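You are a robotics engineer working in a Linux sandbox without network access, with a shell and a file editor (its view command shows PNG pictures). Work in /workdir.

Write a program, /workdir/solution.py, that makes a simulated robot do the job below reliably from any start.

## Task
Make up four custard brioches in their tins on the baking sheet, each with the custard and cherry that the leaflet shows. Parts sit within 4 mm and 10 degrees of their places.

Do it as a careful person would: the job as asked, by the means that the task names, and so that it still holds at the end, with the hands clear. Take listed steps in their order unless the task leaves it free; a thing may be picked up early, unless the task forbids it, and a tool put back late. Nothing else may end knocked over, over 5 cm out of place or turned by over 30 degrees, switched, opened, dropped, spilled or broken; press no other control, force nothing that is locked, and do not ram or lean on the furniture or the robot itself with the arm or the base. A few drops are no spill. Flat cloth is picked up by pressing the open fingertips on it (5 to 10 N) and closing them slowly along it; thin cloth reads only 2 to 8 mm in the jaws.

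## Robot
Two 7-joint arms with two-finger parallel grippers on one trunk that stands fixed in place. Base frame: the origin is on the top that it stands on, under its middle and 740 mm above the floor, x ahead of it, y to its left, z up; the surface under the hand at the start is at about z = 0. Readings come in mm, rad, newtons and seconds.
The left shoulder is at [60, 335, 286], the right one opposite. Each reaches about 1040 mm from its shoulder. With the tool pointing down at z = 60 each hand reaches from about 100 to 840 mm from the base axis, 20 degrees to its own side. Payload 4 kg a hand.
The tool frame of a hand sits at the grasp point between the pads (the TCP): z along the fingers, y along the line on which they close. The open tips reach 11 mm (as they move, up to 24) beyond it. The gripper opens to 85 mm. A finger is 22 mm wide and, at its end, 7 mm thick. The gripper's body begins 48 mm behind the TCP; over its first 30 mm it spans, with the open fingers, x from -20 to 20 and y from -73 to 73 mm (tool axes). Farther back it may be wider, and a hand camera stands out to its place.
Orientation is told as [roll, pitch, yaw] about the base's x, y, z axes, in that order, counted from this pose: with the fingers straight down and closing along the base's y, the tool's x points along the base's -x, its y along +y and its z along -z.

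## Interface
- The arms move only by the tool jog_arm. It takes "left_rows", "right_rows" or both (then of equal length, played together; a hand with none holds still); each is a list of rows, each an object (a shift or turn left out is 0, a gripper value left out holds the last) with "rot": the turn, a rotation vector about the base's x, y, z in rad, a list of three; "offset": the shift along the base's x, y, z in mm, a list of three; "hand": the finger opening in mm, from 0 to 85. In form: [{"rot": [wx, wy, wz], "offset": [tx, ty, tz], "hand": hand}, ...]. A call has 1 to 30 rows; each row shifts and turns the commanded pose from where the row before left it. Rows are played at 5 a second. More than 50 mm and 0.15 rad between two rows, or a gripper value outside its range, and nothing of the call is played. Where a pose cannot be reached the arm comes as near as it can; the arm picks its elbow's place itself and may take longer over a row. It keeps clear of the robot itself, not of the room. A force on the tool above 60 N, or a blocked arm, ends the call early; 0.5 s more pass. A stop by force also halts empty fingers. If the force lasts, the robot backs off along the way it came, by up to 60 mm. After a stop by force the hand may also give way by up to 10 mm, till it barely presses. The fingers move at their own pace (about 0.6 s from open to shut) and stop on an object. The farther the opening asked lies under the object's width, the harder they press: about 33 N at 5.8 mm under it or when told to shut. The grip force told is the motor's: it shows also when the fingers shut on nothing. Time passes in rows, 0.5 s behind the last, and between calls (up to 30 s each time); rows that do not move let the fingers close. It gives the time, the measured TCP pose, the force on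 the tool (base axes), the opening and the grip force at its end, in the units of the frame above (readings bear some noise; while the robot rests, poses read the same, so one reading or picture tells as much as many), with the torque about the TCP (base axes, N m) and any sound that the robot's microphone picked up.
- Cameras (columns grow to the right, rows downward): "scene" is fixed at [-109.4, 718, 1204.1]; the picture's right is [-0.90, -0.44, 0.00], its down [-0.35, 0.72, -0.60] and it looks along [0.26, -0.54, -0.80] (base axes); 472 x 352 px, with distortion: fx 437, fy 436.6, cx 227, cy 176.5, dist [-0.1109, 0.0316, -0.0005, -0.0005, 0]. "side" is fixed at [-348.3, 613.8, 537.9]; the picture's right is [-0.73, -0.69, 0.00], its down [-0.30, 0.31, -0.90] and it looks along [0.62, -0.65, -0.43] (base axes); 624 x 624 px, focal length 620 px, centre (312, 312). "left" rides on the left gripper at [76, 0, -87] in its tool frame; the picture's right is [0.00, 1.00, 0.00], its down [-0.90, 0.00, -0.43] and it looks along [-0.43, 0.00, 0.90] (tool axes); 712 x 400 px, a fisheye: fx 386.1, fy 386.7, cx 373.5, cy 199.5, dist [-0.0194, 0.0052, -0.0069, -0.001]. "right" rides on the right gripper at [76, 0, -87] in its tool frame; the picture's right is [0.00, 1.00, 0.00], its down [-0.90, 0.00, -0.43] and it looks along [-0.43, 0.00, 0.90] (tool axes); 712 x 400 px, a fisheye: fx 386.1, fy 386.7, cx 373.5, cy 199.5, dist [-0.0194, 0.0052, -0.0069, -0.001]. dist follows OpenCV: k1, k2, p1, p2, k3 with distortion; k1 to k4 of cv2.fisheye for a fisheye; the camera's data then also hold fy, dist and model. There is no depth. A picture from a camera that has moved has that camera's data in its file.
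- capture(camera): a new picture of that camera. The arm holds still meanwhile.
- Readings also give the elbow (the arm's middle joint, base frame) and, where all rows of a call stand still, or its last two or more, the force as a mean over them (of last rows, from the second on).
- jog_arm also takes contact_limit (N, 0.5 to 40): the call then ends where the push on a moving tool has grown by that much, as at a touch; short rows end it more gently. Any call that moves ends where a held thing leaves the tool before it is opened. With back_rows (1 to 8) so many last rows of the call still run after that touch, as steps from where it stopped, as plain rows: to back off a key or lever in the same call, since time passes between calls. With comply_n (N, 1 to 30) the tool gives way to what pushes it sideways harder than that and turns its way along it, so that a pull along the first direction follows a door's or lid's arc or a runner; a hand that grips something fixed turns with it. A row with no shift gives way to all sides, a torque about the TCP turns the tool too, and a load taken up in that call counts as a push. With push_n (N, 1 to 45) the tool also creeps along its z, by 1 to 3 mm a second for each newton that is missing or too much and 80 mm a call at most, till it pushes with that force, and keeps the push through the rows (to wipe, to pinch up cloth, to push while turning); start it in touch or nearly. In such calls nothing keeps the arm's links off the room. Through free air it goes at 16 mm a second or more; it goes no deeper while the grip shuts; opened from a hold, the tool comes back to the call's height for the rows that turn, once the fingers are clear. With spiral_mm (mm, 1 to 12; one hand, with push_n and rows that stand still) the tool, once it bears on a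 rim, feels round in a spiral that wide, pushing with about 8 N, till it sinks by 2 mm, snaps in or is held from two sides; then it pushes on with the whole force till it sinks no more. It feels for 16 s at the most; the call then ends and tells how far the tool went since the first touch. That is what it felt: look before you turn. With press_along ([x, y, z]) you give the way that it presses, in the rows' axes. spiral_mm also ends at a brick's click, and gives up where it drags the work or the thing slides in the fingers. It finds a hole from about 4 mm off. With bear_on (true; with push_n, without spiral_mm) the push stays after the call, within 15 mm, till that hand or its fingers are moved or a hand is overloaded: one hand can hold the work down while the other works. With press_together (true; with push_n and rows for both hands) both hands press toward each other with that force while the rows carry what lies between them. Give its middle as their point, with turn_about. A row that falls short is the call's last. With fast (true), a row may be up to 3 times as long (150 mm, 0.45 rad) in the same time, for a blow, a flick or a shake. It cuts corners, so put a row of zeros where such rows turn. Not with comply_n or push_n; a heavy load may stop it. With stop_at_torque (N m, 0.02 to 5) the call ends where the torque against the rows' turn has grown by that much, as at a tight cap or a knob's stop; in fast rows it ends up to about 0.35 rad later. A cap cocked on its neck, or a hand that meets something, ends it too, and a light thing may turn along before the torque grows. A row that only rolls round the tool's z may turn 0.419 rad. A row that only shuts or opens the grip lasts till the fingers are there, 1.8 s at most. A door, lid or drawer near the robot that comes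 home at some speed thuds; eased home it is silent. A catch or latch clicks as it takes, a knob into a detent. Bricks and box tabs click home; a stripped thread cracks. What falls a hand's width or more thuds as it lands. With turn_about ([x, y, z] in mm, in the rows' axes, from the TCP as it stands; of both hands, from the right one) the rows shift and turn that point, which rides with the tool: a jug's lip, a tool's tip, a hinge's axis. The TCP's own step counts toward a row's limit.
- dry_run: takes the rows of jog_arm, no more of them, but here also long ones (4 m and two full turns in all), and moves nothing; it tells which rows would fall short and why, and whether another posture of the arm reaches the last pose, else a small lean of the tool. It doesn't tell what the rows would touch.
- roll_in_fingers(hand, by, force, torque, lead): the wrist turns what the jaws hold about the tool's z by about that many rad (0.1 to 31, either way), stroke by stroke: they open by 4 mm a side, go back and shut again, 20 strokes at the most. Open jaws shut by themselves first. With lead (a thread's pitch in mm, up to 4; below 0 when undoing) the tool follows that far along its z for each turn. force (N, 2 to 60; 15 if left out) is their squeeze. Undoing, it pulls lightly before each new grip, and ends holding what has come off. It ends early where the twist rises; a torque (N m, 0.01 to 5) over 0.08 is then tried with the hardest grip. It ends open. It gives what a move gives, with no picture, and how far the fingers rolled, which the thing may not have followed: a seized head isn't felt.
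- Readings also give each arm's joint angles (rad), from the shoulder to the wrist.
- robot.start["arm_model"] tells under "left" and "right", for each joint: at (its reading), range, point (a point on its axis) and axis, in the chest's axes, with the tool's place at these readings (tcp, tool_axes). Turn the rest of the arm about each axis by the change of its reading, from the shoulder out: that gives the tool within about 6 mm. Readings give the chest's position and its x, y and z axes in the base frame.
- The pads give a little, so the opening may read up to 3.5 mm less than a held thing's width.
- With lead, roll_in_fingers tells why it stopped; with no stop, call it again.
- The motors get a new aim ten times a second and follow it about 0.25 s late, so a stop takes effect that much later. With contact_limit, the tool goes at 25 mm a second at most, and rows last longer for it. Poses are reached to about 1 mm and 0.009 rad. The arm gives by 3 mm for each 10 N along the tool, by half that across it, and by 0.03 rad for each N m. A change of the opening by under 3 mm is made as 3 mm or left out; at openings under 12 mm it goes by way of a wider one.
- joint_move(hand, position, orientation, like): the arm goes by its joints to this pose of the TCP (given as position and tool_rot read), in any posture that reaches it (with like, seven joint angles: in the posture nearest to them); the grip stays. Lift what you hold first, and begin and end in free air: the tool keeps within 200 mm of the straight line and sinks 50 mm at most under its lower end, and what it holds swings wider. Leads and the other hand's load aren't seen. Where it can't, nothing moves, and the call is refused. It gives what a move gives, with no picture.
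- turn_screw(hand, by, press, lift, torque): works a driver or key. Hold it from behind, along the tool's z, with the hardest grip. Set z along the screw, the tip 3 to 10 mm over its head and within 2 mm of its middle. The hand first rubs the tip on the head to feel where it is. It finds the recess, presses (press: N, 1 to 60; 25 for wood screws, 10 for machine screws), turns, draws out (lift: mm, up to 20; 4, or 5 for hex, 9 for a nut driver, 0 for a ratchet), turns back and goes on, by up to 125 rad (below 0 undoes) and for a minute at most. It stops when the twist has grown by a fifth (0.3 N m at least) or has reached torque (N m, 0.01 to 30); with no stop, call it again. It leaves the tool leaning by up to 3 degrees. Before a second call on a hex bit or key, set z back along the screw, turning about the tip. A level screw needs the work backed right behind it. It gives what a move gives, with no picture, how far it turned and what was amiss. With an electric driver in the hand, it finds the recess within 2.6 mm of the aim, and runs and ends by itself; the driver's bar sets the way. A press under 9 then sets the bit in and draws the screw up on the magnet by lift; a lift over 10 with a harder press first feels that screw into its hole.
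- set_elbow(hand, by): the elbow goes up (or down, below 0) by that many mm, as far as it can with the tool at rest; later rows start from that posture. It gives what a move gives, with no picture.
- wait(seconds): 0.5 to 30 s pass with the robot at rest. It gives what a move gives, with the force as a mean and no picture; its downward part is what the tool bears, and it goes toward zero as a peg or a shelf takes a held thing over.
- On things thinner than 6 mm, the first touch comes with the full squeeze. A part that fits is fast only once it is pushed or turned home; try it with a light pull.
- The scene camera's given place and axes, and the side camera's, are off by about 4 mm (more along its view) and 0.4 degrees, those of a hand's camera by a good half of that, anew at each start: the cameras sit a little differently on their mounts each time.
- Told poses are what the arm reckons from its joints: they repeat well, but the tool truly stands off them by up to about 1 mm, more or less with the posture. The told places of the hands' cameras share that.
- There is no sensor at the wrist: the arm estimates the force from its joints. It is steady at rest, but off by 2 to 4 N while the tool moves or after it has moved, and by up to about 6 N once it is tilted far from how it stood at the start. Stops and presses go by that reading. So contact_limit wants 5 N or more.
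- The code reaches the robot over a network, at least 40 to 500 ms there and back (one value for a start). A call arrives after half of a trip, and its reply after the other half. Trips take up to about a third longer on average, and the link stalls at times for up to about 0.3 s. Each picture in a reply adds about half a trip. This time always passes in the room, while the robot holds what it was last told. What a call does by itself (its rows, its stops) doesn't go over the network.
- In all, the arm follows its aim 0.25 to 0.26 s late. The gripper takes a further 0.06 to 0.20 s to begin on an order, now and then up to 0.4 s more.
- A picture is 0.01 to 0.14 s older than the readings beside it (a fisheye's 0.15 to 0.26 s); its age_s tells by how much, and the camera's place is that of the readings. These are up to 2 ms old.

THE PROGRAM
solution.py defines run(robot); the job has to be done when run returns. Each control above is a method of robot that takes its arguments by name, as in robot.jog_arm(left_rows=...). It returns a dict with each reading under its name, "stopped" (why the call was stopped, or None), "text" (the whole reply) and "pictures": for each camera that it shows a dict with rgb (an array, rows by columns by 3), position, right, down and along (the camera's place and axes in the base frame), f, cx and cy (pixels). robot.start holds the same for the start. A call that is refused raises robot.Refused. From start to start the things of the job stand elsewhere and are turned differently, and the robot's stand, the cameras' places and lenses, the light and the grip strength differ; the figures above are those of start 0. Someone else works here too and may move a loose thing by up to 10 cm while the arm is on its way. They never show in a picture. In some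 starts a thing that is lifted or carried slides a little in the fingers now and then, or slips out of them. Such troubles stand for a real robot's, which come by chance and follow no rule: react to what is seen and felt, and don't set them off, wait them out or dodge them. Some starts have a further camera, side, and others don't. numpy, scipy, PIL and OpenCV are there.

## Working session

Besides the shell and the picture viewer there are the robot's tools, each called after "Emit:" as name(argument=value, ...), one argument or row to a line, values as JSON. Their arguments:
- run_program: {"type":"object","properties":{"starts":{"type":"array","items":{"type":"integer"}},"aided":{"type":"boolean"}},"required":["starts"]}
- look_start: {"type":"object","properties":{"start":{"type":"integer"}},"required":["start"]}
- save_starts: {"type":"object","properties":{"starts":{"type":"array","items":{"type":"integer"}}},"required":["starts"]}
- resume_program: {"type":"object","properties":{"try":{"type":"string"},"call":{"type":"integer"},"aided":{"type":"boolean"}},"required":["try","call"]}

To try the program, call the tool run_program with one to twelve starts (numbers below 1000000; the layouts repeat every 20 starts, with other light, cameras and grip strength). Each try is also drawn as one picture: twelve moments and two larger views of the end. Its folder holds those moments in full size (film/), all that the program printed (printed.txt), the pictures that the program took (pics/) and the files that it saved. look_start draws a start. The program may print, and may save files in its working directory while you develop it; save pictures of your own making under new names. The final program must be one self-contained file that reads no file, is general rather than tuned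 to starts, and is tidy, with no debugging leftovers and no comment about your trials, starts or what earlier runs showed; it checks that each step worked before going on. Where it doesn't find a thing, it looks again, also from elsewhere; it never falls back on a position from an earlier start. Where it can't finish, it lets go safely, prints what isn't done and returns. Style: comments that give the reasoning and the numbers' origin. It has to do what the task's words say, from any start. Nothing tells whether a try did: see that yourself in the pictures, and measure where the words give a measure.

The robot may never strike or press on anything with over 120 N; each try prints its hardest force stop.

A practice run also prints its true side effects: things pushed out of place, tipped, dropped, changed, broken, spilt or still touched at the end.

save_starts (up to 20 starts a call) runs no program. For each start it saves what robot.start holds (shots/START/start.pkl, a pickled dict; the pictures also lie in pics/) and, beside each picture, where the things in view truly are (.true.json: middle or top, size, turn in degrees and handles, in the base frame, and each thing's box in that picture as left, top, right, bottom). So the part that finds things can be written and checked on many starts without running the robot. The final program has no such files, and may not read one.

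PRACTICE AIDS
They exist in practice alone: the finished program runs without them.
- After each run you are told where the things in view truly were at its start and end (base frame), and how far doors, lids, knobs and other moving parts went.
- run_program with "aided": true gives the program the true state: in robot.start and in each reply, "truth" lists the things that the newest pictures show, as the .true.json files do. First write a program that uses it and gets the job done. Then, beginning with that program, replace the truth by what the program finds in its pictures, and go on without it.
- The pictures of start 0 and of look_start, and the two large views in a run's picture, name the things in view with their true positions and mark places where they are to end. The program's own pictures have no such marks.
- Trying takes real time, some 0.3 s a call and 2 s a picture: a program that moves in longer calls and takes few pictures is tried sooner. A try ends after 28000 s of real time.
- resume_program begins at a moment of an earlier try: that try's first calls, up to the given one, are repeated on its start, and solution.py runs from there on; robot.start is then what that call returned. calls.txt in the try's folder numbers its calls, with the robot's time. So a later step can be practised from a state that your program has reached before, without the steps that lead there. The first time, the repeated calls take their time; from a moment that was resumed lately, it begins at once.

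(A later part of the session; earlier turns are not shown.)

```bash
cd /workdir && cat src/d_scene.py
```

```text
# ------------------------------------------------------------------------------------ the workplace

# Heights over the table and sizes, from pictures taken at known places.
BOARD_TOP, SHEET_FLOOR, RING_TOP, SHEET_RIM = 12.0, 16.5, 22.5, 25.0
SHEET_HALF, RING_RADII = 110.0, (18.7, 25.0)
LEAFLET_LEAN, LEAFLET_TOP = 0.44, 300.0
RINGS = np.array([(-50, 50, 0), (50, -50, 0), (50, 50, 0), (-50, -50, 0)], float)  # ahead, to the left

# What the leaflet shows for each ring, from the bottom up.
RECIPES = 2 * [("silver", "dough", "vanilla", "red")] + 2 * [("black", "dough", "chocolate", "green")]
STOCK = {colour: sum(colour in recipe for recipe in RECIPES) for colour in KINDS}

SHOULDER = np.array([60.0, 335.0, 286.0])

FOUND = 0.36  # the score from which a fit counts; chance edges give up to about 0.3
# The score that a part in plain sight reaches; dark and mirroring ones show fewer of their edges.
PLAIN = {"silver": 0.5, "black": 0.5, "chocolate": 0.5, "dough": 0.7, "vanilla": 0.7, "red": 0.7, "green": 0.7}


@dataclass
class Slab:
    """A level rectangle."""
    centre: np.ndarray
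    heading: float
    half: np.ndarray

    @property
    def axes(self):
        c, s = np.cos(self.heading), np.sin(self.heading)
        return np.array([[c, -s, 0], [s, c, 0], [0, 0, 1.0]])

    def outside(self, points):
        """The level distance from its outline; below zero inside."""
        q = abs(((points - self.centre) @ self.axes)[..., :2]) - self.half
        return corner_gap(q[..., 0], q[..., 1])

    def outward(self, point):
        """The heading that leads out over the nearest side."""
        q = ((point - self.centre) @ self.axes)[:2]
        side = np.argmax(abs(q) - self.half)
        return self.heading + side * np.pi / 2 + (q[side] < 0) * np.pi


class Plan:
    """Views laid onto a level grid, each cell mostly from the view that sees it most squarely."""
    STEP = 2.5

    def __init__(self, views, height):
        eyes = np.array([v.eye for v in views])
        low, high = (f(eyes[:, :2] + s * 1.5 * eyes[:, 2:], axis=0) for f, s in ((np.min, -1), (np.max, 1)))
        # Nothing can lie farther back than the arms' feet, and nothing farther out can be fetched.
        xs = np.arange(max(low[0], 50), min(high[0], 680), self.STEP)
        ys = np.arange(max(low[1], -850), min(high[1], 850), self.STEP)
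        self.points = np.stack(np.meshgrid(xs, ys, [height], indexing="ij"), axis=-1)[:, :, 0]
        self.layers = []
        for view in views:
            pixels, sight = view.project(self.points), self.points - view.eye
            square = sight[..., 2] ** 2 / np.sum(sight * sight, axis=-1)
            weight = view.sees(pixels) * (square > 0.25) * square ** 5 * (300 / (view.eye[2] - height)) ** 3
            self.layers.append((view, pixels.astype(np.float32), weight.astype(np.float32)))
        self.weight = sum(weight for _, _, weight in self.layers)

    def of(self, image_of):
        total = sum(weight * View.sample(image_of(view), pixels) for view, pixels, weight in self.layers)
        return total / (self.weight + 1e-9)

    def largest(self, mask, closing, opening):
        """The largest patch of a mask, rid of gaps and spurs under these sizes, as a filled mask."""
        mask = mask.astype(np.uint8)
        for step, size in ((cv2.MORPH_CLOSE, closing), (cv2.MORPH_OPEN, opening)):
            mask = cv2.morphologyEx(mask, step, np.ones((int(size / self.STEP) | 1,) * 2, np.uint8))
        outlines = cv2.findContours(mask, cv2.RETR_EXTERNAL, cv2.CHAIN_APPROX_NONE)[0]
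        filled = np.zeros_like(mask)
        if outlines:
            cv2.drawContours(filled, [max(outlines, key=cv2.contourArea)], -1, 1, cv2.FILLED)
        return filled > 0

    def slab(self, mask):
        """The rectangle of a mask. Each side goes by its median, so things on it don't shift it."""
        border = self.points[mask & (cv2.erode(mask.astype(np.uint8), np.ones((3, 3), np.uint8)) == 0)] * [1, 1, 0]
        if len(border) < 100:
            return None
        heading = wrap(4 * np.radians(cv2.minAreaRect(border[:, :2].astype(np.float32))[2])) / 4
        for _ in range(2):
            axes = Slab(np.zeros(3), heading, np.zeros(2)).axes
            q = border @ axes
            sides = [(k, q[abs(q[:, k] - end(q[:, k])) < 12]) for k in (0, 1) for end in (np.min, np.max)]
            longest = max(sides, key=lambda side: len(side[1]))
            k, run = longest[0], longest[1][np.argsort(longest[1][:, 1 - longest[0]])]
            step = np.diff([np.median(part, axis=0) for part in np.array_split(run, 2)], axis=0)[0]
            heading += (2 * k - 1) * step[k] / step[1 - k]
        at = np.array([np.median(run[:, k]) for k, run in sides]).reshape(2, 2)
        return Slab(axes @ [*at.mean(axis=1), 0], heading, np.diff(at)[:, 0] / 2 + self.STEP / 2)

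    def blobs(self, like, radius):
        """The middles of patches of about this radius, the plainest first."""
        r = radius / self.STEP
        response = cv2.GaussianBlur(like, (0, 0), 0.5 * r) - cv2.GaussianBlur(like, (0, 0), 1.3 * r)
        # A whole disc gives 0.6; a sixth of that still lets half-hidden things through.
        peak = (response >= cv2.dilate(response, np.ones((int(1.6 * r) | 1,) * 2, np.uint8))) & (response > 0.1)
        return self.points[peak][np.argsort(-response[peak])]


def upright(height):
    """Priors for a thing that stands upright with its middle at this height."""
    def priors(centre, axes):
        lean = np.cross(axes[:, 2], UP * np.sign(axes[2, 2]))
        return [keep_shift(UP, height - centre[2], 0.05)] + [keep_turn(e, lean @ e, 0.001) for e in np.eye(3)[:2]]
    return priors


def resting(kind, ground, tilt, play):
    """Priors for a part that touches this ground at about this tilt, pointing any way."""
    def priors(centre, axes):
        axis = axes[:, 2]
        return [keep_shift(UP, ground + kind.depth(axis) - centre[2], 0.5),
                keep_turn(unit(np.cross(UP, axis)), tilt - np.arccos(np.clip(axis[2], -1, 1)), play)]
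    return priors


def near(part, shift, lean):
    """Priors for a part that is within about these amounts of where it is thought to be."""
    def priors(centre, axes):
        back = np.cross(axes[:, 2], part.axis)
        return ([keep_shift(e, (part.centre - centre) @ e, s) for e, s in zip(np.eye(3), shift * np.ones(3))]
                + [keep_turn(e, back @ e, lean) for e in np.eye(3)])
    return priors


class Scene:
    """What is known of the board, the sheet, the leaflet and the parts."""

    def __init__(self):
        self.board = self.sheet = self.leaflet = None
        self.loose = []
        self.stacks = [[] for _ in RINGS]
        self.held = None

    @property
    def parts(self):
        return self.loose + [part for stack in self.stacks for part in stack]

    def ring(self, k):
        return self.sheet.centre + self.sheet.axes @ RINGS[k] + SHEET_FLOOR * UP

    def place(self, k, colour):
        """A part of this colour as it belongs on ring k."""
        return Part(colour, self.ring(k) + KINDS[colour].seated * UP, UP)

    def from_rings(self, points):
        """The level distance from the middle of the nearest ring."""
        return np.linalg.norm(abs(((points - self.sheet.centre) @ self.sheet.axes)[..., :2]) - abs(RINGS[0, :2]), axis=-1)

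    def ground(self, point):
        if self.sheet.outside(point) < 0:
            return SHEET_FLOOR
        return BOARD_TOP if self.board.outside(point) < 0 else 0.0

    # ---- the board, the sheet and the leaflet

    def find_furniture(self, views):
        """Find board, sheet and leaflet in views that cover the table. Tells whether all were there."""
        plan = Plan(views, BOARD_TOP)
        board = plan.slab(plan.largest(plan.of(lambda v: v.likeness("wood")) > 0.5, 12, 15))
        if board is None or board.half.min() < SHEET_HALF:
            return False
        self.board = board
        plan = Plan(views, SHEET_RIM)
        wood = plan.of(lambda v: v.likeness("wood"))
        sheet = plan.slab(plan.largest((wood < 0.5) & (board.outside(plan.points) < 0), 5, 80))
        if sheet is None:
            return False
        earlier, self.sheet = self.sheet, Slab(sheet.centre, sheet.heading, np.full(2, SHEET_HALF))
        if earlier:
            self._carry_stacks(earlier)
        self._find_leaflet(Plan(views, 0.0))
        return self.refit_sheet(views, (10, 6, 4, 2, 1.5)) > FOUND

    def _find_leaflet(self, plan):
        """Its foot: where paper, far lighter than the table, begins behind the board."""
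        q = (plan.points - self.board.centre) @ self.board.axes
        behind = (q[..., 0] > self.board.half[0] + 4) & (abs(q[..., 1]) < self.board.half[1]) & (plan.weight > 0)
        light = plan.of(lambda v: v.light)
        # If it isn't made out, the whole strip behind the board is kept clear of.
        self.leaflet = Slab(self.board.centre + self.board.axes[:, 0] * (self.board.half[0] + 15),
                            self.board.heading, np.array([0, self.board.half[1]]))
        if behind.sum() > 1000:
            middle = np.mean(np.percentile(light[behind], (30, 90)))
            paper = plan.largest(behind & (light > middle), 8, 8)
            paper = plan.largest(paper, 0, 25)
            if paper.sum() > 1000:
                foot = plan.slab(paper & (q[..., 0] < q[paper][:, 0].min() + 35))
                if foot and foot.half[1] > 150:
                    self.leaflet = Slab(foot.centre - foot.axes[:, 0] * foot.half[0], foot.heading, foot.half * [0, 1])

    def _carry_stacks(self, earlier):
        for part in (part for stack in self.stacks for part in stack):
            part.centre = self.sheet.centre + self.sheet.axes @ ((part.centre - earlier.centre) @ earlier.axes)

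    def _sheet_edges(self, centre, axes, view):
        """The outline of the rim against the wood, and both feet of each empty ring seen from above."""
        along, spokes = np.linspace(-92, 92, 24)[:, None], circle(1.0, 0.0, 24)
        groups = []
        for outward in circle(1.0, 0.0, 4) @ axes.T:
            side = np.cross(UP, outward)
            # From inside, the rim's top ends the sheet; from outside, its wall would show below that.
            if (view.eye - centre) @ outward < SHEET_HALF + 20:
                points = centre + (SHEET_HALF - 0.3) * outward + along * side + (SHEET_RIM - 1) * UP
                groups.append((points, across_sight(points, side, np.tile(outward, (24, 1)), view.eye), [True] * 24))
        for middle, stack in zip(centre + RINGS @ axes.T, self.stacks):
            if not stack and unit(view.eye - middle)[2] > 0.8:
                for radius in RING_RADII:
                    points = middle + radius * spokes + (SHEET_FLOOR + 1) * UP
                    groups.append((points, across_sight(points, np.cross(UP, spokes), spokes, view.eye), [False] * 24))
        points, normals, outer = (np.concatenate([g[k] for g in groups]) for k in range(3))
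        edges = Edges(points, normals, outer, np.zeros(len(points)), "grey", faint=0.08)
        return self.visible(edges.only(np.linalg.norm(points - view.eye, axis=1) < 1.6 * view.eye[2]), view)

    def refit_sheet(self, views, reaches):
        """Correct the sheet's place from these views if they bear it out; returns the score."""
        start = self.sheet

        def priors(centre, axes):
            return (upright(0.0)(centre, axes) + [keep_shift(e, (start.centre - centre) @ e, 5) for e in np.eye(3)[:2]]
                    + [keep_turn(UP, start.heading - np.arctan2(axes[1, 0], axes[0, 0]), 0.03)])

        centre, axes, seen, found = fit_edges(self._sheet_edges, start.centre, start.axes, views, priors, reaches)
        score = seen @ found / max(seen.sum(), 20)
        if score > FOUND:
            self.sheet = Slab(centre * [1, 1, 0], np.arctan2(axes[1, 0], axes[0, 0]), start.half)
        return score

    # ---- the parts

    def visible(self, edges, view, own=()):
        """Those edge points that neither the fingers, the board nor other parts hide."""
        edges = edges.only(view.sees(view.project(edges.points)))
        points, eye = edges.points, view.eye
        if not len(points):
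            return edges
        share = (BOARD_TOP - points[:, 2]) / (eye[2] - points[:, 2])
        keep = (share < 0) | (self.board.outside(points + share[:, None] * (eye - points)) > 1)
        sights = unit(points - eye)
        for other in self.parts + ([self.held] if self.held else []):
            toward = other.centre - eye
            if other not in own and toward @ toward - np.max(sights @ toward) ** 2 < (1.3 * other.kind.radius) ** 2:
                keep &= ~other.hides(points, eye)
        return edges.only(keep)

    def views_of(self, point, radius, views, count):
        """The nearest few views that show most of a ball at this point."""
        ball = point + np.vstack([circle(radius, 0, 8), np.zeros(3)])
        showing = [v for v in views if v.sees(v.project(ball)).mean() > 0.5 and unit(v.eye - point)[2] > 0.4]
        return sorted(showing, key=lambda v: np.linalg.norm(v.eye - point))[:count]

    def slide(self, guess, views, reach, own):
        """The guess shifted on the level, by up to `reach`, to where it agrees best with the views."""
        steps = np.arange(-reach, reach + 1, 2.0)
        shifts = np.array(list(itertools.product(steps, steps, [0.0])))
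        showing = [(view, self.visible(guess.edges(view), view, own)) for view in views]
        showing = [(view, edges) for view, edges in showing if len(edges.points) >= 8]
        if not showing:
            return guess
        total = sum(view.agreement(edges, shifts) for view, edges in showing)
        part = guess.moved(guess.centre + shifts[np.argmax(total)], guess.axis)
        part.score = total.max() / sum(len(edges.points) for _, edges in showing)
        return part

    def fit(self, guess, views, priors, reaches, own=()):
        """The part that fits the views best near this guess. `own` lists what it may be a copy of."""
        def edges_of(centre, axes, view):
            return self.visible(guess.moved(centre, axes[:, 2]).edges(view), view, own)

        centre, axes, seen, found = fit_edges(edges_of, guess.centre, frame_about(guess.axis), views, priors, reaches)
        part = guess.moved(centre, axes[:, 2])
        fill = np.concatenate([part.fill(edges_of(centre, axes, view), view) for view in views] + [[0.0]]).mean()
        # The right colour fills over 0.7 of the wall, a wrong one under 0.25.
        part.score = seen @ found / max(seen.sum(), 16) * ramp(fill, 0.25, 0.6)
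        return part

    def could_rest(self, part):
        """A part is neither inside the board or the leaflet nor held up by thin air."""
        cloud = part.cloud()
        inside = min(corner_gap(self.board.outside(cloud), cloud[:, 2] - BOARD_TOP).min(), self.leaflet_gap(cloud).min())
        foot = cloud[cloud[:, 2] < cloud[:, 2].min() + 2]
        return inside > -5 and (foot[0, 2] < 5 or self.board.outside(foot).min() < -2)

    def identify(self, colour, point, views, own=()):
        """Try every way in which a part of this colour could rest near this point."""
        kind = KINDS[colour]
        views = self.views_of(point, kind.radius, views, 4)
        if not views:
            return None
        sight = point - views[0].eye
        from_edge = self.board.outside(point)
        grounds = {self.ground(point)} | ({0.0, BOARD_TOP} if abs(from_edge) < kind.radius else set())

        def best_of(poses, count):
            """Slide each (ground, tilt, heading, play) into place, then fit the likeliest few."""
            rough = []
            for ground, tilt, heading, play in poses:
                axis = np.cos(tilt) * UP + np.sin(tilt) * level(self.board.outward(point) + heading)
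                height = ground + kind.depth(axis)
                guess = Part(colour, point + sight * 0.6 * (height - point[2]) / sight[2], axis)
                guess.centre[2] = height
                priors = resting(kind, ground, tilt, play) if play else upright(height)
                rough.append((self.slide(guess, views[:3], 0.6 * kind.radius + 4, own), priors))
            rough.sort(key=lambda fit: -fit[0].score)
            fits = [self.fit(part, views, priors, (4, 3, 2, 1.5, 1.5), own) for part, priors in rough[:count]]
            for part in fits:
                part.score *= self.could_rest(part)
            return max(fits, key=lambda part: part.score)

        standing = best_of([(g, 0.0, 0.0, 0.0) for g in grounds], 2)
        if kind is CHERRY or (from_edge < -kind.radius and standing.score > PLAIN[colour] + 0.1):
            return standing
        poses = [(g, kind.lying, a, 0.04) for g in grounds for a in np.arange(12) * np.pi / 6]
        if abs(from_edge) < kind.radius + 12:  # it may be propped on the board's edge
            poses += [(0.0, tilt, a, 0.15) for tilt in (0.35, 0.6) for a in (-0.4, 0.0, 0.4)]
        if kind is not CUSTARD:  # a custard's two ends are told apart by its dimple, from close by
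            poses += [(g, np.pi, 0.0, 0.0) for g in grounds]
        tipped = best_of(poses, 4)
        if kind is CUSTARD:  # lying, it shows which end is which only by the broader bevel at its dimple
            about = tipped.moved(tipped.centre, -tipped.axis)
            about = self.fit(about, views, near(about, (3, 3, 0.5), 0.04), (2, 1.5, 1.5), own)
            tipped = max(tipped, about, key=lambda part: part.score * self.could_rest(part))
        return tipped if tipped.score > standing.score + 0.02 else standing  # it has more freedom to fit with

    def track(self, part, views):
        """The part as these views show it, taking it to rest in the same way as before."""
        kind = part.kind
        ground = min((0.0, BOARD_TOP, SHEET_FLOOR), key=lambda g: abs(part.centre[2] - kind.depth(part.axis) - g))
        if abs(part.axis[2]) > 0.999:
            priors = upright(part.centre[2])
        elif abs(part.centre[2] - kind.depth(part.axis) - ground) < 2:
            priors = resting(kind, ground, part.tilt, 0.05)
        else:
            priors = near(part, (5, 5, 1), 0.1)
        return self.fit(part, views, priors, (0.3 * kind.radius + 2, 4, 3, 2, 1.5, 1.5), [part])

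    def in_plain_view(self, part, view):
        if np.linalg.norm(part.centre - view.eye) > 270 or unit(view.eye - part.centre)[2] < 0.3:
            return False
        edges = part.edges(view)
        return len(self.visible(edges, view, [part]).points) > 0.7 * len(edges.points)

    def refresh(self, views, point, radius):
        """Bring the loose parts around this point up to date: some may have gone, others come."""
        for part in self.loose:
            showing = [view for view in views if self.in_plain_view(part, view)]
            if showing and np.linalg.norm((part.centre - point)[:2]) < radius:
                part.take_over(self.track(part, self.views_of(part.centre, 0, showing, 3) or showing))
        self.loose = [part for part in self.loose if part.score > FOUND]
        self.search(views, point, radius)

    def lacking(self, colour):
        return STOCK[colour] - sum(part.colour == colour for part in self.parts + [self.held] if part)

    def search(self, views, point, radius):
        """Look for loose parts around this point, and all over the views for those that are lacking."""
        plan = Plan(views, 25.0)
        in_room = self.leaflet_gap(plan.points) > 5
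        in_room &= (self.board.outside(plan.points) < 130) & (self.robot_gap(plan.points) > 5)
        for colour, kind in KINDS.items():
            like = plan.of(lambda v: v.likeness(colour))
            if colour == "silver":  # grey on grey only shows by its glints
                on_wood = (self.board.outside(plan.points) < -5) & (self.sheet.outside(plan.points) > 5)
                like *= np.maximum(on_wood, plan.of(View.glints) * ~self._glints_anyway(plan.points))
            spots = plan.blobs(like * in_room, kind.radius)
            if self.lacking(colour) <= 0:
                spots = spots[np.linalg.norm((spots - point)[:, :2], axis=1) < radius]
            for spot in spots[:2 * STOCK[colour] + 4]:
                if not self.explains(spot, colour, views):
                    same = [p for p in self.loose if p.colour == colour and p.gap(spot) < 10]
                    part = self.identify(colour, spot, views, same)
                    if part and part.score > FOUND:
                        self._admit(part)
            # Of more finds than there can be, the doubtful ones go; the others stay till they are looked at.
            own = sorted((p for p in self.loose if p.colour == colour), key=lambda p: -p.score)
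            surplus = [p for p in own[max(len(own) + self.lacking(colour), 0):] if p.score < PLAIN[colour] + 0.1]
            self.loose = [p for p in self.loose if p not in surplus]

    def explains(self, spot, colour, views):
        """Whether a patch of colour at this spot is only a known part, or lies behind one."""
        known = [p for p in self.parts + [self.held] if p and (p.score > PLAIN[p.colour] or p not in self.loose)]
        eyes = [view.eye for view in self.views_of(spot, 0, views, 1)]
        return any(p.gap(spot) < 0 or any(p.colour == colour and p.hides(spot[None], eye)[0] for eye in eyes)
                   for p in known)

    def _glints_anyway(self, points):
        """The sheet's rim, its rings and the leaflet's foot."""
        return ((abs(self.sheet.outside(points) + 6) < 14) | (abs(self.from_rings(points) - 22) < 7)
                | (self.leaflet.outside(points) < 18))

    def _admit(self, part):
        """Add a find, unless it overlaps something that is better borne out."""
        rivals = [p for p in self.parts if p.gap(part.centre) < 0 or part.gap(p.centre) < 0]
        if all(p in self.loose and p.score / PLAIN[p.colour] < part.score / PLAIN[part.colour] for p in rivals):
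            same = [p for p in rivals if p.colour == part.colour][:1]
            self.loose = [p for p in self.loose if p not in rivals] + (same or [part])
            self.loose[-1].take_over(part)

    def check_top(self, k, views):
        """Measure the uppermost part on ring k. Tells whether it is there, upright and in its place."""
        part = self.stacks[k][-1]
        place = self.place(k, part.colour)
        views = self.views_of(place.centre, part.kind.radius, views, 3)
        standing = self.fit(place, views, upright(place.centre[2]), (5, 4, 3, 2, 1.5, 1.5), [part])
        free = self.fit(standing, views, near(standing, (3, 3, 1), 0.2), (3, 2, 1.5, 1.5), [part])
        # The task allows 4 mm and 0.17 rad; what is kept back covers the error of the measurement.
        good = (standing.score > 0.8 * PLAIN[part.colour] and np.linalg.norm(standing.centre - place.centre) < 3.2
                and (free.tilt < 0.14 or part.kind is CHERRY))
        if good:
            part.take_over(standing)
        return good

    # ---- room to move in

    def leaflet_gap(self, points):
        """The gap to the leaflet, and to the wall that may stand right behind its 200 mm deep prop."""
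        q = (points - self.leaflet.centre) @ self.leaflet.axes
        before = q[..., 2] * np.sin(LEAFLET_LEAN) - q[..., 0] * np.cos(LEAFLET_LEAN)
        leaflet = np.maximum(corner_gap(abs(q[..., 1]) - self.leaflet.half[1], before), q[..., 2] - LEAFLET_TOP)
        return np.minimum(leaflet, 200 - q[..., 0])

    @staticmethod
    def robot_gap(points):
        """The gap to the arms' pedestals and to the camera mast with its bracket."""
        x, y, z = points[..., 0], points[..., 1], points[..., 2]
        pedestals = corner_gap(np.hypot(x - SHOULDER[0], abs(y) - SHOULDER[1]) - 50, z - SHOULDER[2] - 60)
        bracket = corner_gap(corner_gap(x - 85, abs(y) - 30), abs(z - 95) - 20)
        return np.minimum(np.minimum(pedestals, bracket), np.hypot(x, y) - 52)

    def gap(self, points, extra=0.0, ignore=()):
        """The least room that any of these points has, less its `extra`."""
        z = points[:, 2]
        gaps = np.minimum(np.minimum(self.leaflet_gap(points), self.robot_gap(points)), z)
        low = z < 130  # a finished brioche is 81 high
        if low.any():
            p, z, on_sheet = points[low], z[low], self.sheet.outside(points[low])
            from_ring = self.from_rings(p)
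            solids = [gaps[low], corner_gap(self.board.outside(p), z - BOARD_TOP),
                      corner_gap(on_sheet, z - SHEET_FLOOR), corner_gap(abs(on_sheet + 4) - 4, z - SHEET_RIM),
                      corner_gap(abs(from_ring - np.mean(RING_RADII)) - np.ptp(RING_RADII) / 2, z - RING_TOP)]
            first, last = p.min(axis=0) - 70, p.max(axis=0) + 70
            solids += [part.gap(p) for part in self.parts
                       if part not in ignore and np.all((part.centre > first) & (part.centre < last))]
            gaps[low] = np.min(solids, axis=0)
        return np.min(gaps - extra)
```

```bash
cd /workdir && cat src/e_arm.py src/f_plan.py
```

```text
# ---------------------------------------------------------------------------------------- the arms
#
# A pose is (x, y, z, yaw, pitch) of the TCP. With no roll the jaws always close along a level line,
# so whatever they hold can be tipped by the pitch alone. Pitch above 0 brings the camera uppermost.

WRIST, UPPER_ARM, FOREARM = 309.5, 420.8, 314.3  # from robot.start["arm_model"]


class Setback(Exception):
    """A step has not worked; the job takes stock and tries again."""


def attitude(pose):
    c, s, cp, sp = np.cos(pose[3]), np.sin(pose[3]), np.cos(pose[4]), np.sin(pose[4])
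    return np.array([[c * cp, -s, c * sp], [s * cp, c, s * sp], [-sp, 0, cp]]) @ DOWN_AXES


def pose_with(local, point, yaw, pitch):
    """The pose that puts this point of the tool frame at that point of the room."""
    pose = np.array([0, 0, 0, yaw, pitch], float)
    pose[:3] = point - attitude(pose) @ local
    return pose


def shifted(pose, by):
    return pose + [*by, 0, 0]


def apart(a, b, any_turn=False):
    """The distance between two poses, with 0.01 rad counting as 1 mm."""
    yaw = wrap(a[3] - b[3]) if any_turn else a[3] - b[3]
    return np.linalg.norm([*(a - b)[:3], 100 * yaw, 100 * (a[4] - b[4])])


def spaced(poses, step):
    """The line through these poses in rows of at most `step` mm and 0.13 rad, the first left out."""
    rows = []
    for a, b in zip(poses, poses[1:]):
        count = int(np.ceil(max(np.linalg.norm((b - a)[:3]) / step, np.linalg.norm((b - a)[3:]) / 0.13, 1)))
        rows += list(np.linspace(a, b, count + 1)[1:])
    return rows


class Arm:
    def __init__(self, robot, readings, name):
        self.robot, self.readings, self.name = robot, readings, name
        self.side = 1 if name == "left" else -1
        self.shoulder = SHOULDER * [1, self.side, 1]
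        self.rest = np.array([340, 570 * self.side, 200, 0.5 * self.side, 0])  # out of the other's way
        self.lens = Lens(np.zeros(6), np.zeros(2))
        self.yaw = 0.0  # the yaw last asked for: readings alone don't tell a half turn from its opposite

    def reading(self, what):
        return np.array(self.readings[f"{self.name}_{what}"], float)

    @property
    def axes(self):
        return Rotation.from_euler("xyz", self.reading("tool_rot")).as_matrix() @ DOWN_AXES

    @property
    def pose(self):
        axes = self.axes
        yaw = self.yaw + wrap(heading_of(axes[:, 1]) - np.pi / 2 - self.yaw)
        return np.array([*self.reading("position"), yaw, np.arctan2(axes[2, 0], -axes[2, 2])])

    @property
    def opening(self):
        return float(np.clip(self.reading("grip_width"), 0, 85))

    @property
    def grips(self):
        return self.reading("grip_force") > 0.6  # empty jaws that have stopped read 0.3 N at most

    @property
    def resting(self):
        return np.linalg.norm((self.pose - self.rest)[:3]) < 30

    @property
    def elbow_out(self):
        """The posture that `reaches` describes: upper arm leaning forward, elbow to the outside."""
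        joints = self.reading("joint angles")
        return joints[1] > 0.1 and joints[2] < 0.2

    def wrist(self, pose):
        return pose[:3] - WRIST * attitude(pose)[:, 2] - self.shoulder

    def reaches(self, pose):
        """A quick estimate, to sort out poses before dry_run is asked."""
        wrist = self.wrist(pose)
        span = np.linalg.norm(wrist)
        if not 252 < span < 708:  # the elbow's range, with a little to spare
            return False
        # Were the upper arm to pass the vertical, the shoulder would spin round onto its stop.
        rise = np.arcsin(wrist[2] / span) + np.arccos((UPPER_ARM ** 2 + span ** 2 - FOREARM ** 2) / (2 * UPPER_ARM * span))
        # The last joint leaves about 1 rad of turn inward from the arm's heading and 5 outward.
        return rise < 1.48 and -1.0 < self.side * (pose[3] - heading_of(wrist)) < 5.0

    def strain(self, pose):
        """A cost for being near the ends of the elbow's and the last joint's ranges."""
        wrist = self.wrist(pose)
        twist = self.side * (pose[3] - heading_of(wrist))
        return ramp(abs(np.linalg.norm(wrist) - 480), 160, 230) + 0.06 * (twist - 0.6) ** 2 + ramp(twist, -0.3, -1.0)

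    def across(self, start, goal):
        """Poses from one to the other. The wrist goes straight, but bends out round the shoulder."""
        a, b = self.wrist(start)[:2], self.wrist(goal)[:2]
        nearest = min(np.linalg.norm(a), np.linalg.norm(b), 320)
        count = int(max(np.linalg.norm(b - a) / 30, np.linalg.norm((goal - start)[:3]) / 30,
                        np.linalg.norm((goal - start)[3:]) / 0.12)) + 2
        poses = np.linspace(start, goal, count)
        for pose, wrist in zip(poses, np.linspace(a, b, count)):
            pose[:2] += wrist * max(1, nearest / np.linalg.norm(wrist)) - self.wrist(pose)[:2]
        return poses

    def rows(self, poses):
        """Rows count from the pose as read, so that what was missed before is made up."""
        rows, at, axes = [], self.reading("position"), self.axes
        for pose in poses:
            turned = attitude(pose)
            rows.append({"offset": (pose[:3] - at).tolist(),
                         "rot": Rotation.from_matrix(turned @ axes.T).as_rotvec().tolist()})
            at, axes = pose[:3], turned
        return rows

    def jog(self, rows, **options):
        self.readings.update(self.robot.jog_arm(**{f"{self.name}_rows": rows}, **options))
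        return self.readings["stopped"]

    def can_follow(self, *legs):
        """Ask the robot, with the 30 rows that it takes spread over these lists of poses."""
        some = [leg[k] for leg in legs
                for k in np.unique(np.linspace(len(leg) - 1, 0, 30 // len(legs)).round().astype(int))]
        try:
            return "fall short" not in self.robot.dry_run(**{f"{self.name}_rows": self.rows(some)})["text"]
        except self.robot.Refused:
            return False

    def follow(self, poses, step=40, opening=None, **options):
        """Go through these poses and come to rest. Tells whether the last one was reached."""
        ahead, false_alarms = spaced([self.pose, *poses, poses[-1]], step), 0
        while ahead:
            now = ahead[:26]
            rows = self.rows(spaced([self.pose, now[0]], step + 8) + now[1:])[:30]
            if opening is not None:
                rows[0]["hand"] = float(opening)
            stopped = self.jog(rows, **options)
            if stopped:
                now = now[:1 + np.argmin([apart(self.pose, pose, any_turn=True) for pose in now])]
            self.yaw, ahead = now[-1][3], ahead[len(now):]
            if stopped:
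                # A grip of a few newtons is now and then taken for none, while the thing is still there.
                false_alarms += 1
                if "left the tool" not in stopped or not self.grips or false_alarms > 5:
                    return False
                ahead = ahead or [poses[-1]]
            elif apart(self.pose, now[-1]) > 12:
                return False
        return True

    def trim(self, pose):
        """Take out the last millimetre that a long move leaves."""
        for _ in range(2):
            if np.linalg.norm((self.pose - pose)[:3]) > 0.4:
                self.follow([pose])

    def set_opening(self, opening):
        self.jog([{"hand": float(opening)}, {}])

    def look(self):
        picture = self.robot.capture(camera=self.name)["pictures"][self.name]
        return View(picture, self.reading("position"), self.axes, self.opening, self.lens)

    def turn_elbow_out(self):
        """From the resting pose, which is well clear of everything, change to the usual posture."""
        like = [-1.5, 0.8, -1.3, 2.0, 0.8, 1.2, 2.1]  # the joints at the resting pose in that posture
        try:
            self.readings.update(self.robot.joint_move(hand=self.name, position=self.rest[:3].tolist(),
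                                                       orientation=[0.0, 0.0, float(self.rest[3])], like=like))
            self.yaw = self.rest[3]
        except self.robot.Refused:
            pass  # the other postures work too, with less reach


# ---------------------------------------------------------------------------------------- planning

TRAVEL_FLOOR = 62.0  # nothing of the hand or its load travels lower: 10 over the tallest loose part
MOST_PITCH = 0.95  # beyond this the hand's body comes down on the board


@dataclass
class Stance:
    """An arm's pose at a part that it takes or leaves."""
    arm: Arm
    pose: np.ndarray
    opening: float  # with which the fingers come or go
    load: Part  # the part, in the tool frame
    cost: float


def best_first(stances, examine, patience):
    """Stances, cheapest first. `examine` adds to a cost or rejects; it is run on as few as possible."""
    queue = [(stance.cost, k, False, stance) for k, stance in enumerate(stances)]
    heapq.heapify(queue)
    while queue:
        _, k, examined, stance = heapq.heappop(queue)
        if examined:
            yield stance
        elif patience > 0:
            patience -= 1
            stance = examine(stance)
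            if stance:
                heapq.heappush(queue, (stance.cost, k, True, stance))


def pitch_cost(pitch):
    return (pitch / (0.5 if pitch > 0 else 0.42)) ** 2  # pitched below 0, the camera hangs low


def leaving_pitches(load, seating):
    """The pitches at which a held part may be let go, each with its cost."""
    kind = load.kind
    if kind is CHERRY:
        return [(pitch, pitch_cost(pitch)) for pitch in (0.0, 0.2, 0.4)]
    tilts = [(0.0, 0.0)]
    if not seating:
        # If one turn of the wrist can't stand it up, it is laid on its side in the open, at a high
        # cost. From just past level (1.65 rad) every part still falls onto its side.
        others = (kind.rights / 2, 0.3), (kind.rights, 1.2), (kind.lying, 10.0), (1.65, 11.0)
        tilts += [(sign * tilt, cost) for tilt, cost in others for sign in (-1, 1)]
    elif abs(load.axis[1]) > 0.12:  # it leans toward one pad, which no pitch makes up for
        return []
    pitches = [(wrap(np.arctan2(load.axis[0], -load.axis[2]) + tilt), cost) for tilt, cost in tilts]
    return [(pitch, cost + pitch_cost(pitch)) for pitch, cost in pitches if abs(pitch) < MOST_PITCH]


class Planner:
    """Finds grips, releases, viewpoints and routes that have room and are within reach."""

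    def __init__(self, scene, arms):
        self.scene, self.arms = scene, arms

    @staticmethod
    def bulk(pose, opening, load=None):
        """Points all over the hand and its load, and the extra room that each is given."""
        points, extra = hand_cloud(round(opening))
        if load:
            points, extra = np.vstack([points, load.cloud()]), np.append(extra, np.zeros(len(load.kind.cloud)))
        return pose[:3] + points @ attitude(pose).T, extra

    def room(self, pose, opening, load=None, ignore=()):
        return self.scene.gap(*self.bulk(pose, opening, load), ignore)

    def aloft(self, pose, opening, load=None, room=3.0):
        """The pose raised to where the hand could sink by 10 mm and still have this room, or None."""
        points, extra = self.bulk(pose, opening, load)
        least = max(TRAVEL_FLOOR - np.min(points[:, 2] - extra), 0)
        ignore = [self.scene.held]
        for rise in least + np.arange(0, 130, 6):
            if self.scene.gap(points + (rise - 10) * UP, extra, ignore) > room:
                return shifted(pose, rise * UP)
        return None

    def route(self, arm, start, goal, opening, load=None):
        """Poses from above the start to above the goal, as low as is safe; None if there is no way."""
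        # Where turning on the way would swing the hand into something, it turns over the board's middle.
        middle = [self.scene.board.centre[0], (start[1] + goal[1]) / 2, max(start[2], goal[2])]
        for stations in ([start, goal], [start, np.append(middle, start[3:]), np.append(middle, goal[3:]), goal]):
            poses = []
            for pose in np.vstack([arm.across(a, b) for a, b in zip(stations, stations[1:])]):
                # Start and goal may be tight; away from them more room is asked for, as corners get cut.
                room = np.clip(0.2 * min(apart(pose, start), apart(pose, goal)), 2, 8)
                poses.append(self.aloft(pose, opening, load, room))
                if poses[-1] is None:
                    break
            else:
                poses = np.array(poses)
                heights = np.pad(poses[:, 2], 1, mode="edge")
                poses[1:-1, 2] = np.max([heights[1:-3], heights[2:-2], heights[3:-1]], axis=0)
                if all(arm.reaches(pose) for pose in poses[1:]):
                    return list(poses)
        return None

    def settle(self, stance, part, rises):
        """The stance, raised by the least of `rises` that frees the fingers, if the way up from it is clear."""
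        def free(rise):
            return all(self.room(shifted(stance.pose, rise * UP), opening, ignore=[part]) > 1.2
                       for opening in (stance.load.kind.squeeze, stance.opening))

        if not free(rises[-1]):
            return None
        rise = next(filter(free, rises[:-1]), rises[-1])
        column = [shifted(stance.pose, (rise + height) * UP) for height in (9, 20, 35, 55)]
        room = min(self.room(above, stance.opening) for above in column)
        if room < 3 or not stance.arm.reaches(column[-1]):
            return None
        return replace(stance, pose=shifted(stance.pose, rise * UP),
                       cost=stance.cost + 0.1 * (rise - rises[0]) + (max(10 - room, 0) / 5) ** 2)

    @staticmethod
    def openings(kind):
        """Open jaws leave 13 mm a side if they can, else 6; each with its cost."""
        return [(min(2 * (kind.radius + spare), 85), cost) for spare, cost in ((13, 0.0), (6, 0.3))]

    def grips(self, part, place, seating, busy):
        """Ways to take a part, best first, each good for seating it at `place` or else for putting it aside."""
        kind = part.kind
        # A tilted part can only be righted by jaws that close square to its tilt.
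        tilted = kind is not CHERRY and np.hypot(*part.axis[:2]) > 0.08
        yaws = heading_of(part.axis) + np.arange(-2, 3) * np.pi if tilted else np.arange(-24, 25) * np.pi / 12
        # Where on the pads it is pinched: across them, up from their tips, and what that costs.
        pinches = [(0, kind.bite, 0.2), (0, kind.bite / 2, 1.0)]
        if not seating:
            pinches += [(0, kind.bite + 3, 0.0), (-6, kind.bite, 1.5), (6, kind.bite, 1.5)]
        stances = []
        for yaw, pitch, (across, bite, shallow) in itertools.product(yaws, np.arange(-6, 7) * 0.15, pinches):
            pose = pose_with([across, 0, tip_reach(kind.squeeze) - bite], part.centre + kind.girth * part.axis, yaw, pitch)
            arms = [arm for arm in self.arms if arm.reaches(pose)]
            load = arms and part.in_frame(pose[:3], attitude(pose))
            ahead = [cost for _, cost in leaving_pitches(load, seating)] if arms else []
            for arm, (opening, narrow) in itertools.product(arms, self.openings(kind) if ahead else []):
                # Stay with the arm at work, and near its present turn, unless there is a reason not to.
                change = 0.03 * abs(yaw - arm.pose[3]) if arm is busy else 0.3
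                stances.append(Stance(arm, pose, opening, load,
                                      pitch_cost(pitch) + min(ahead) + arm.strain(pose) + shallow + narrow + change))
        spots = [] if seating else self.spots(part, place)

        def examine(grip):
            grip = self.settle(grip, part, [0.0])
            release = grip and next(self.releases(grip, place if seating else None, spots, part), None)
            foreseen = release and min(cost for _, cost in leaving_pitches(grip.load, seating))
            return release and replace(grip, cost=grip.cost + release.cost - foreseen)

        return best_first(stances, examine, 400)

    def releases(self, grip, place, spots, part=None, first_yaw=0.0):
        """Ways to let go of what this grip holds, best first: at `place` if given, else on one of the spots."""
        arm, load, kind = grip.arm, grip.load, grip.load.kind
        stances = []
        for (pitch, leaning), yaw in itertools.product(leaving_pitches(load, bool(place)),
                                                       first_yaw + np.arange(-12, 13) * np.pi / 6):
            depth = kind.depth(attitude([0, 0, 0, yaw, pitch]) @ load.axis) if kind is not CHERRY else kind.half
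            for centre, remote in [(place.centre, 0.0)] if place else [(s + depth * UP, c) for s, c in spots]:
                pose = pose_with(load.centre, centre, yaw, pitch)
                if arm.reaches(pose):
                    cost = leaning + remote + arm.strain(pose) + 0.1 * abs(yaw - grip.pose[3])
                    stances += [Stance(arm, pose, opening, load, cost + narrow) for opening, narrow in self.openings(kind)]
        # Half a millimetre keeps it from being pressed down; a drop of up to 4 mm does it no harm.
        return best_first(stances, lambda stance: self.settle(stance, part, np.arange(0.5, 4.1, 0.5)), 40)

    def spots(self, part, place):
        """Free spots on the board from which one arm could take this part on to its place, with costs."""
        board, radius = self.scene.board, part.kind.radius
        grid = itertools.product(*(np.arange(55 - half, half - 55, 15) for half in board.half), [BOARD_TOP])
        points = board.centre + np.array(list(grid)) @ board.axes.T
        free = np.min([self.scene.sheet.outside(points)] + [np.linalg.norm((points - p.centre)[:, :2], axis=1) - p.kind.radius
                                                             for p in self.scene.loose if p is not part], axis=0) - radius
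        costs = np.linalg.norm(points - part.centre, axis=1) / 400 + ramp(free, 60, 20)

        def handy(arm, point):
            return 300 < np.linalg.norm(arm.wrist(np.array([*point[:2], 60, 0, 0]))) < 690

        spots = []
        for k in np.argsort(costs):
            if (len(spots) < 10 and free[k] > 20 and all(np.linalg.norm(points[k] - s) > 50 for s, _ in spots)
                    and any(handy(arm, points[k]) and handy(arm, place.centre) for arm in self.arms)):
                spots.append((points[k], costs[k]))
        return spots

    def viewpoints(self, point, distance, aside, busy):
        """Poses that show this point in mid-picture, or from `aside` mm to its side; best first."""
        aim = CAMERA_AT + distance * CAMERA_ALONG + [0, aside, 0]
        stances = []
        for arm, yaw, pitch in itertools.product(self.arms, np.arange(-8, 9) * np.pi / 8, (0.0, 0.2, 0.4, 0.6, 0.8)):
            pose = pose_with(aim, point, yaw, pitch)
            if arm.reaches(pose):
                change = 0.3 * abs(yaw - arm.pose[3]) if arm is busy else 1.0
                stances.append(Stance(arm, pose, 85.0, None, arm.strain(pose) + 2 * abs(pitch - 0.2) + change))

        def examine(stance):
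            pose = self.aloft(stance.pose, stance.opening, room=8.0)
            if pose is None or not stance.arm.reaches(pose):
                return None
            return replace(stance, pose=pose, cost=stance.cost + (pose[2] - stance.pose[2]) / 40)

        return best_first(stances, examine, 40)
```

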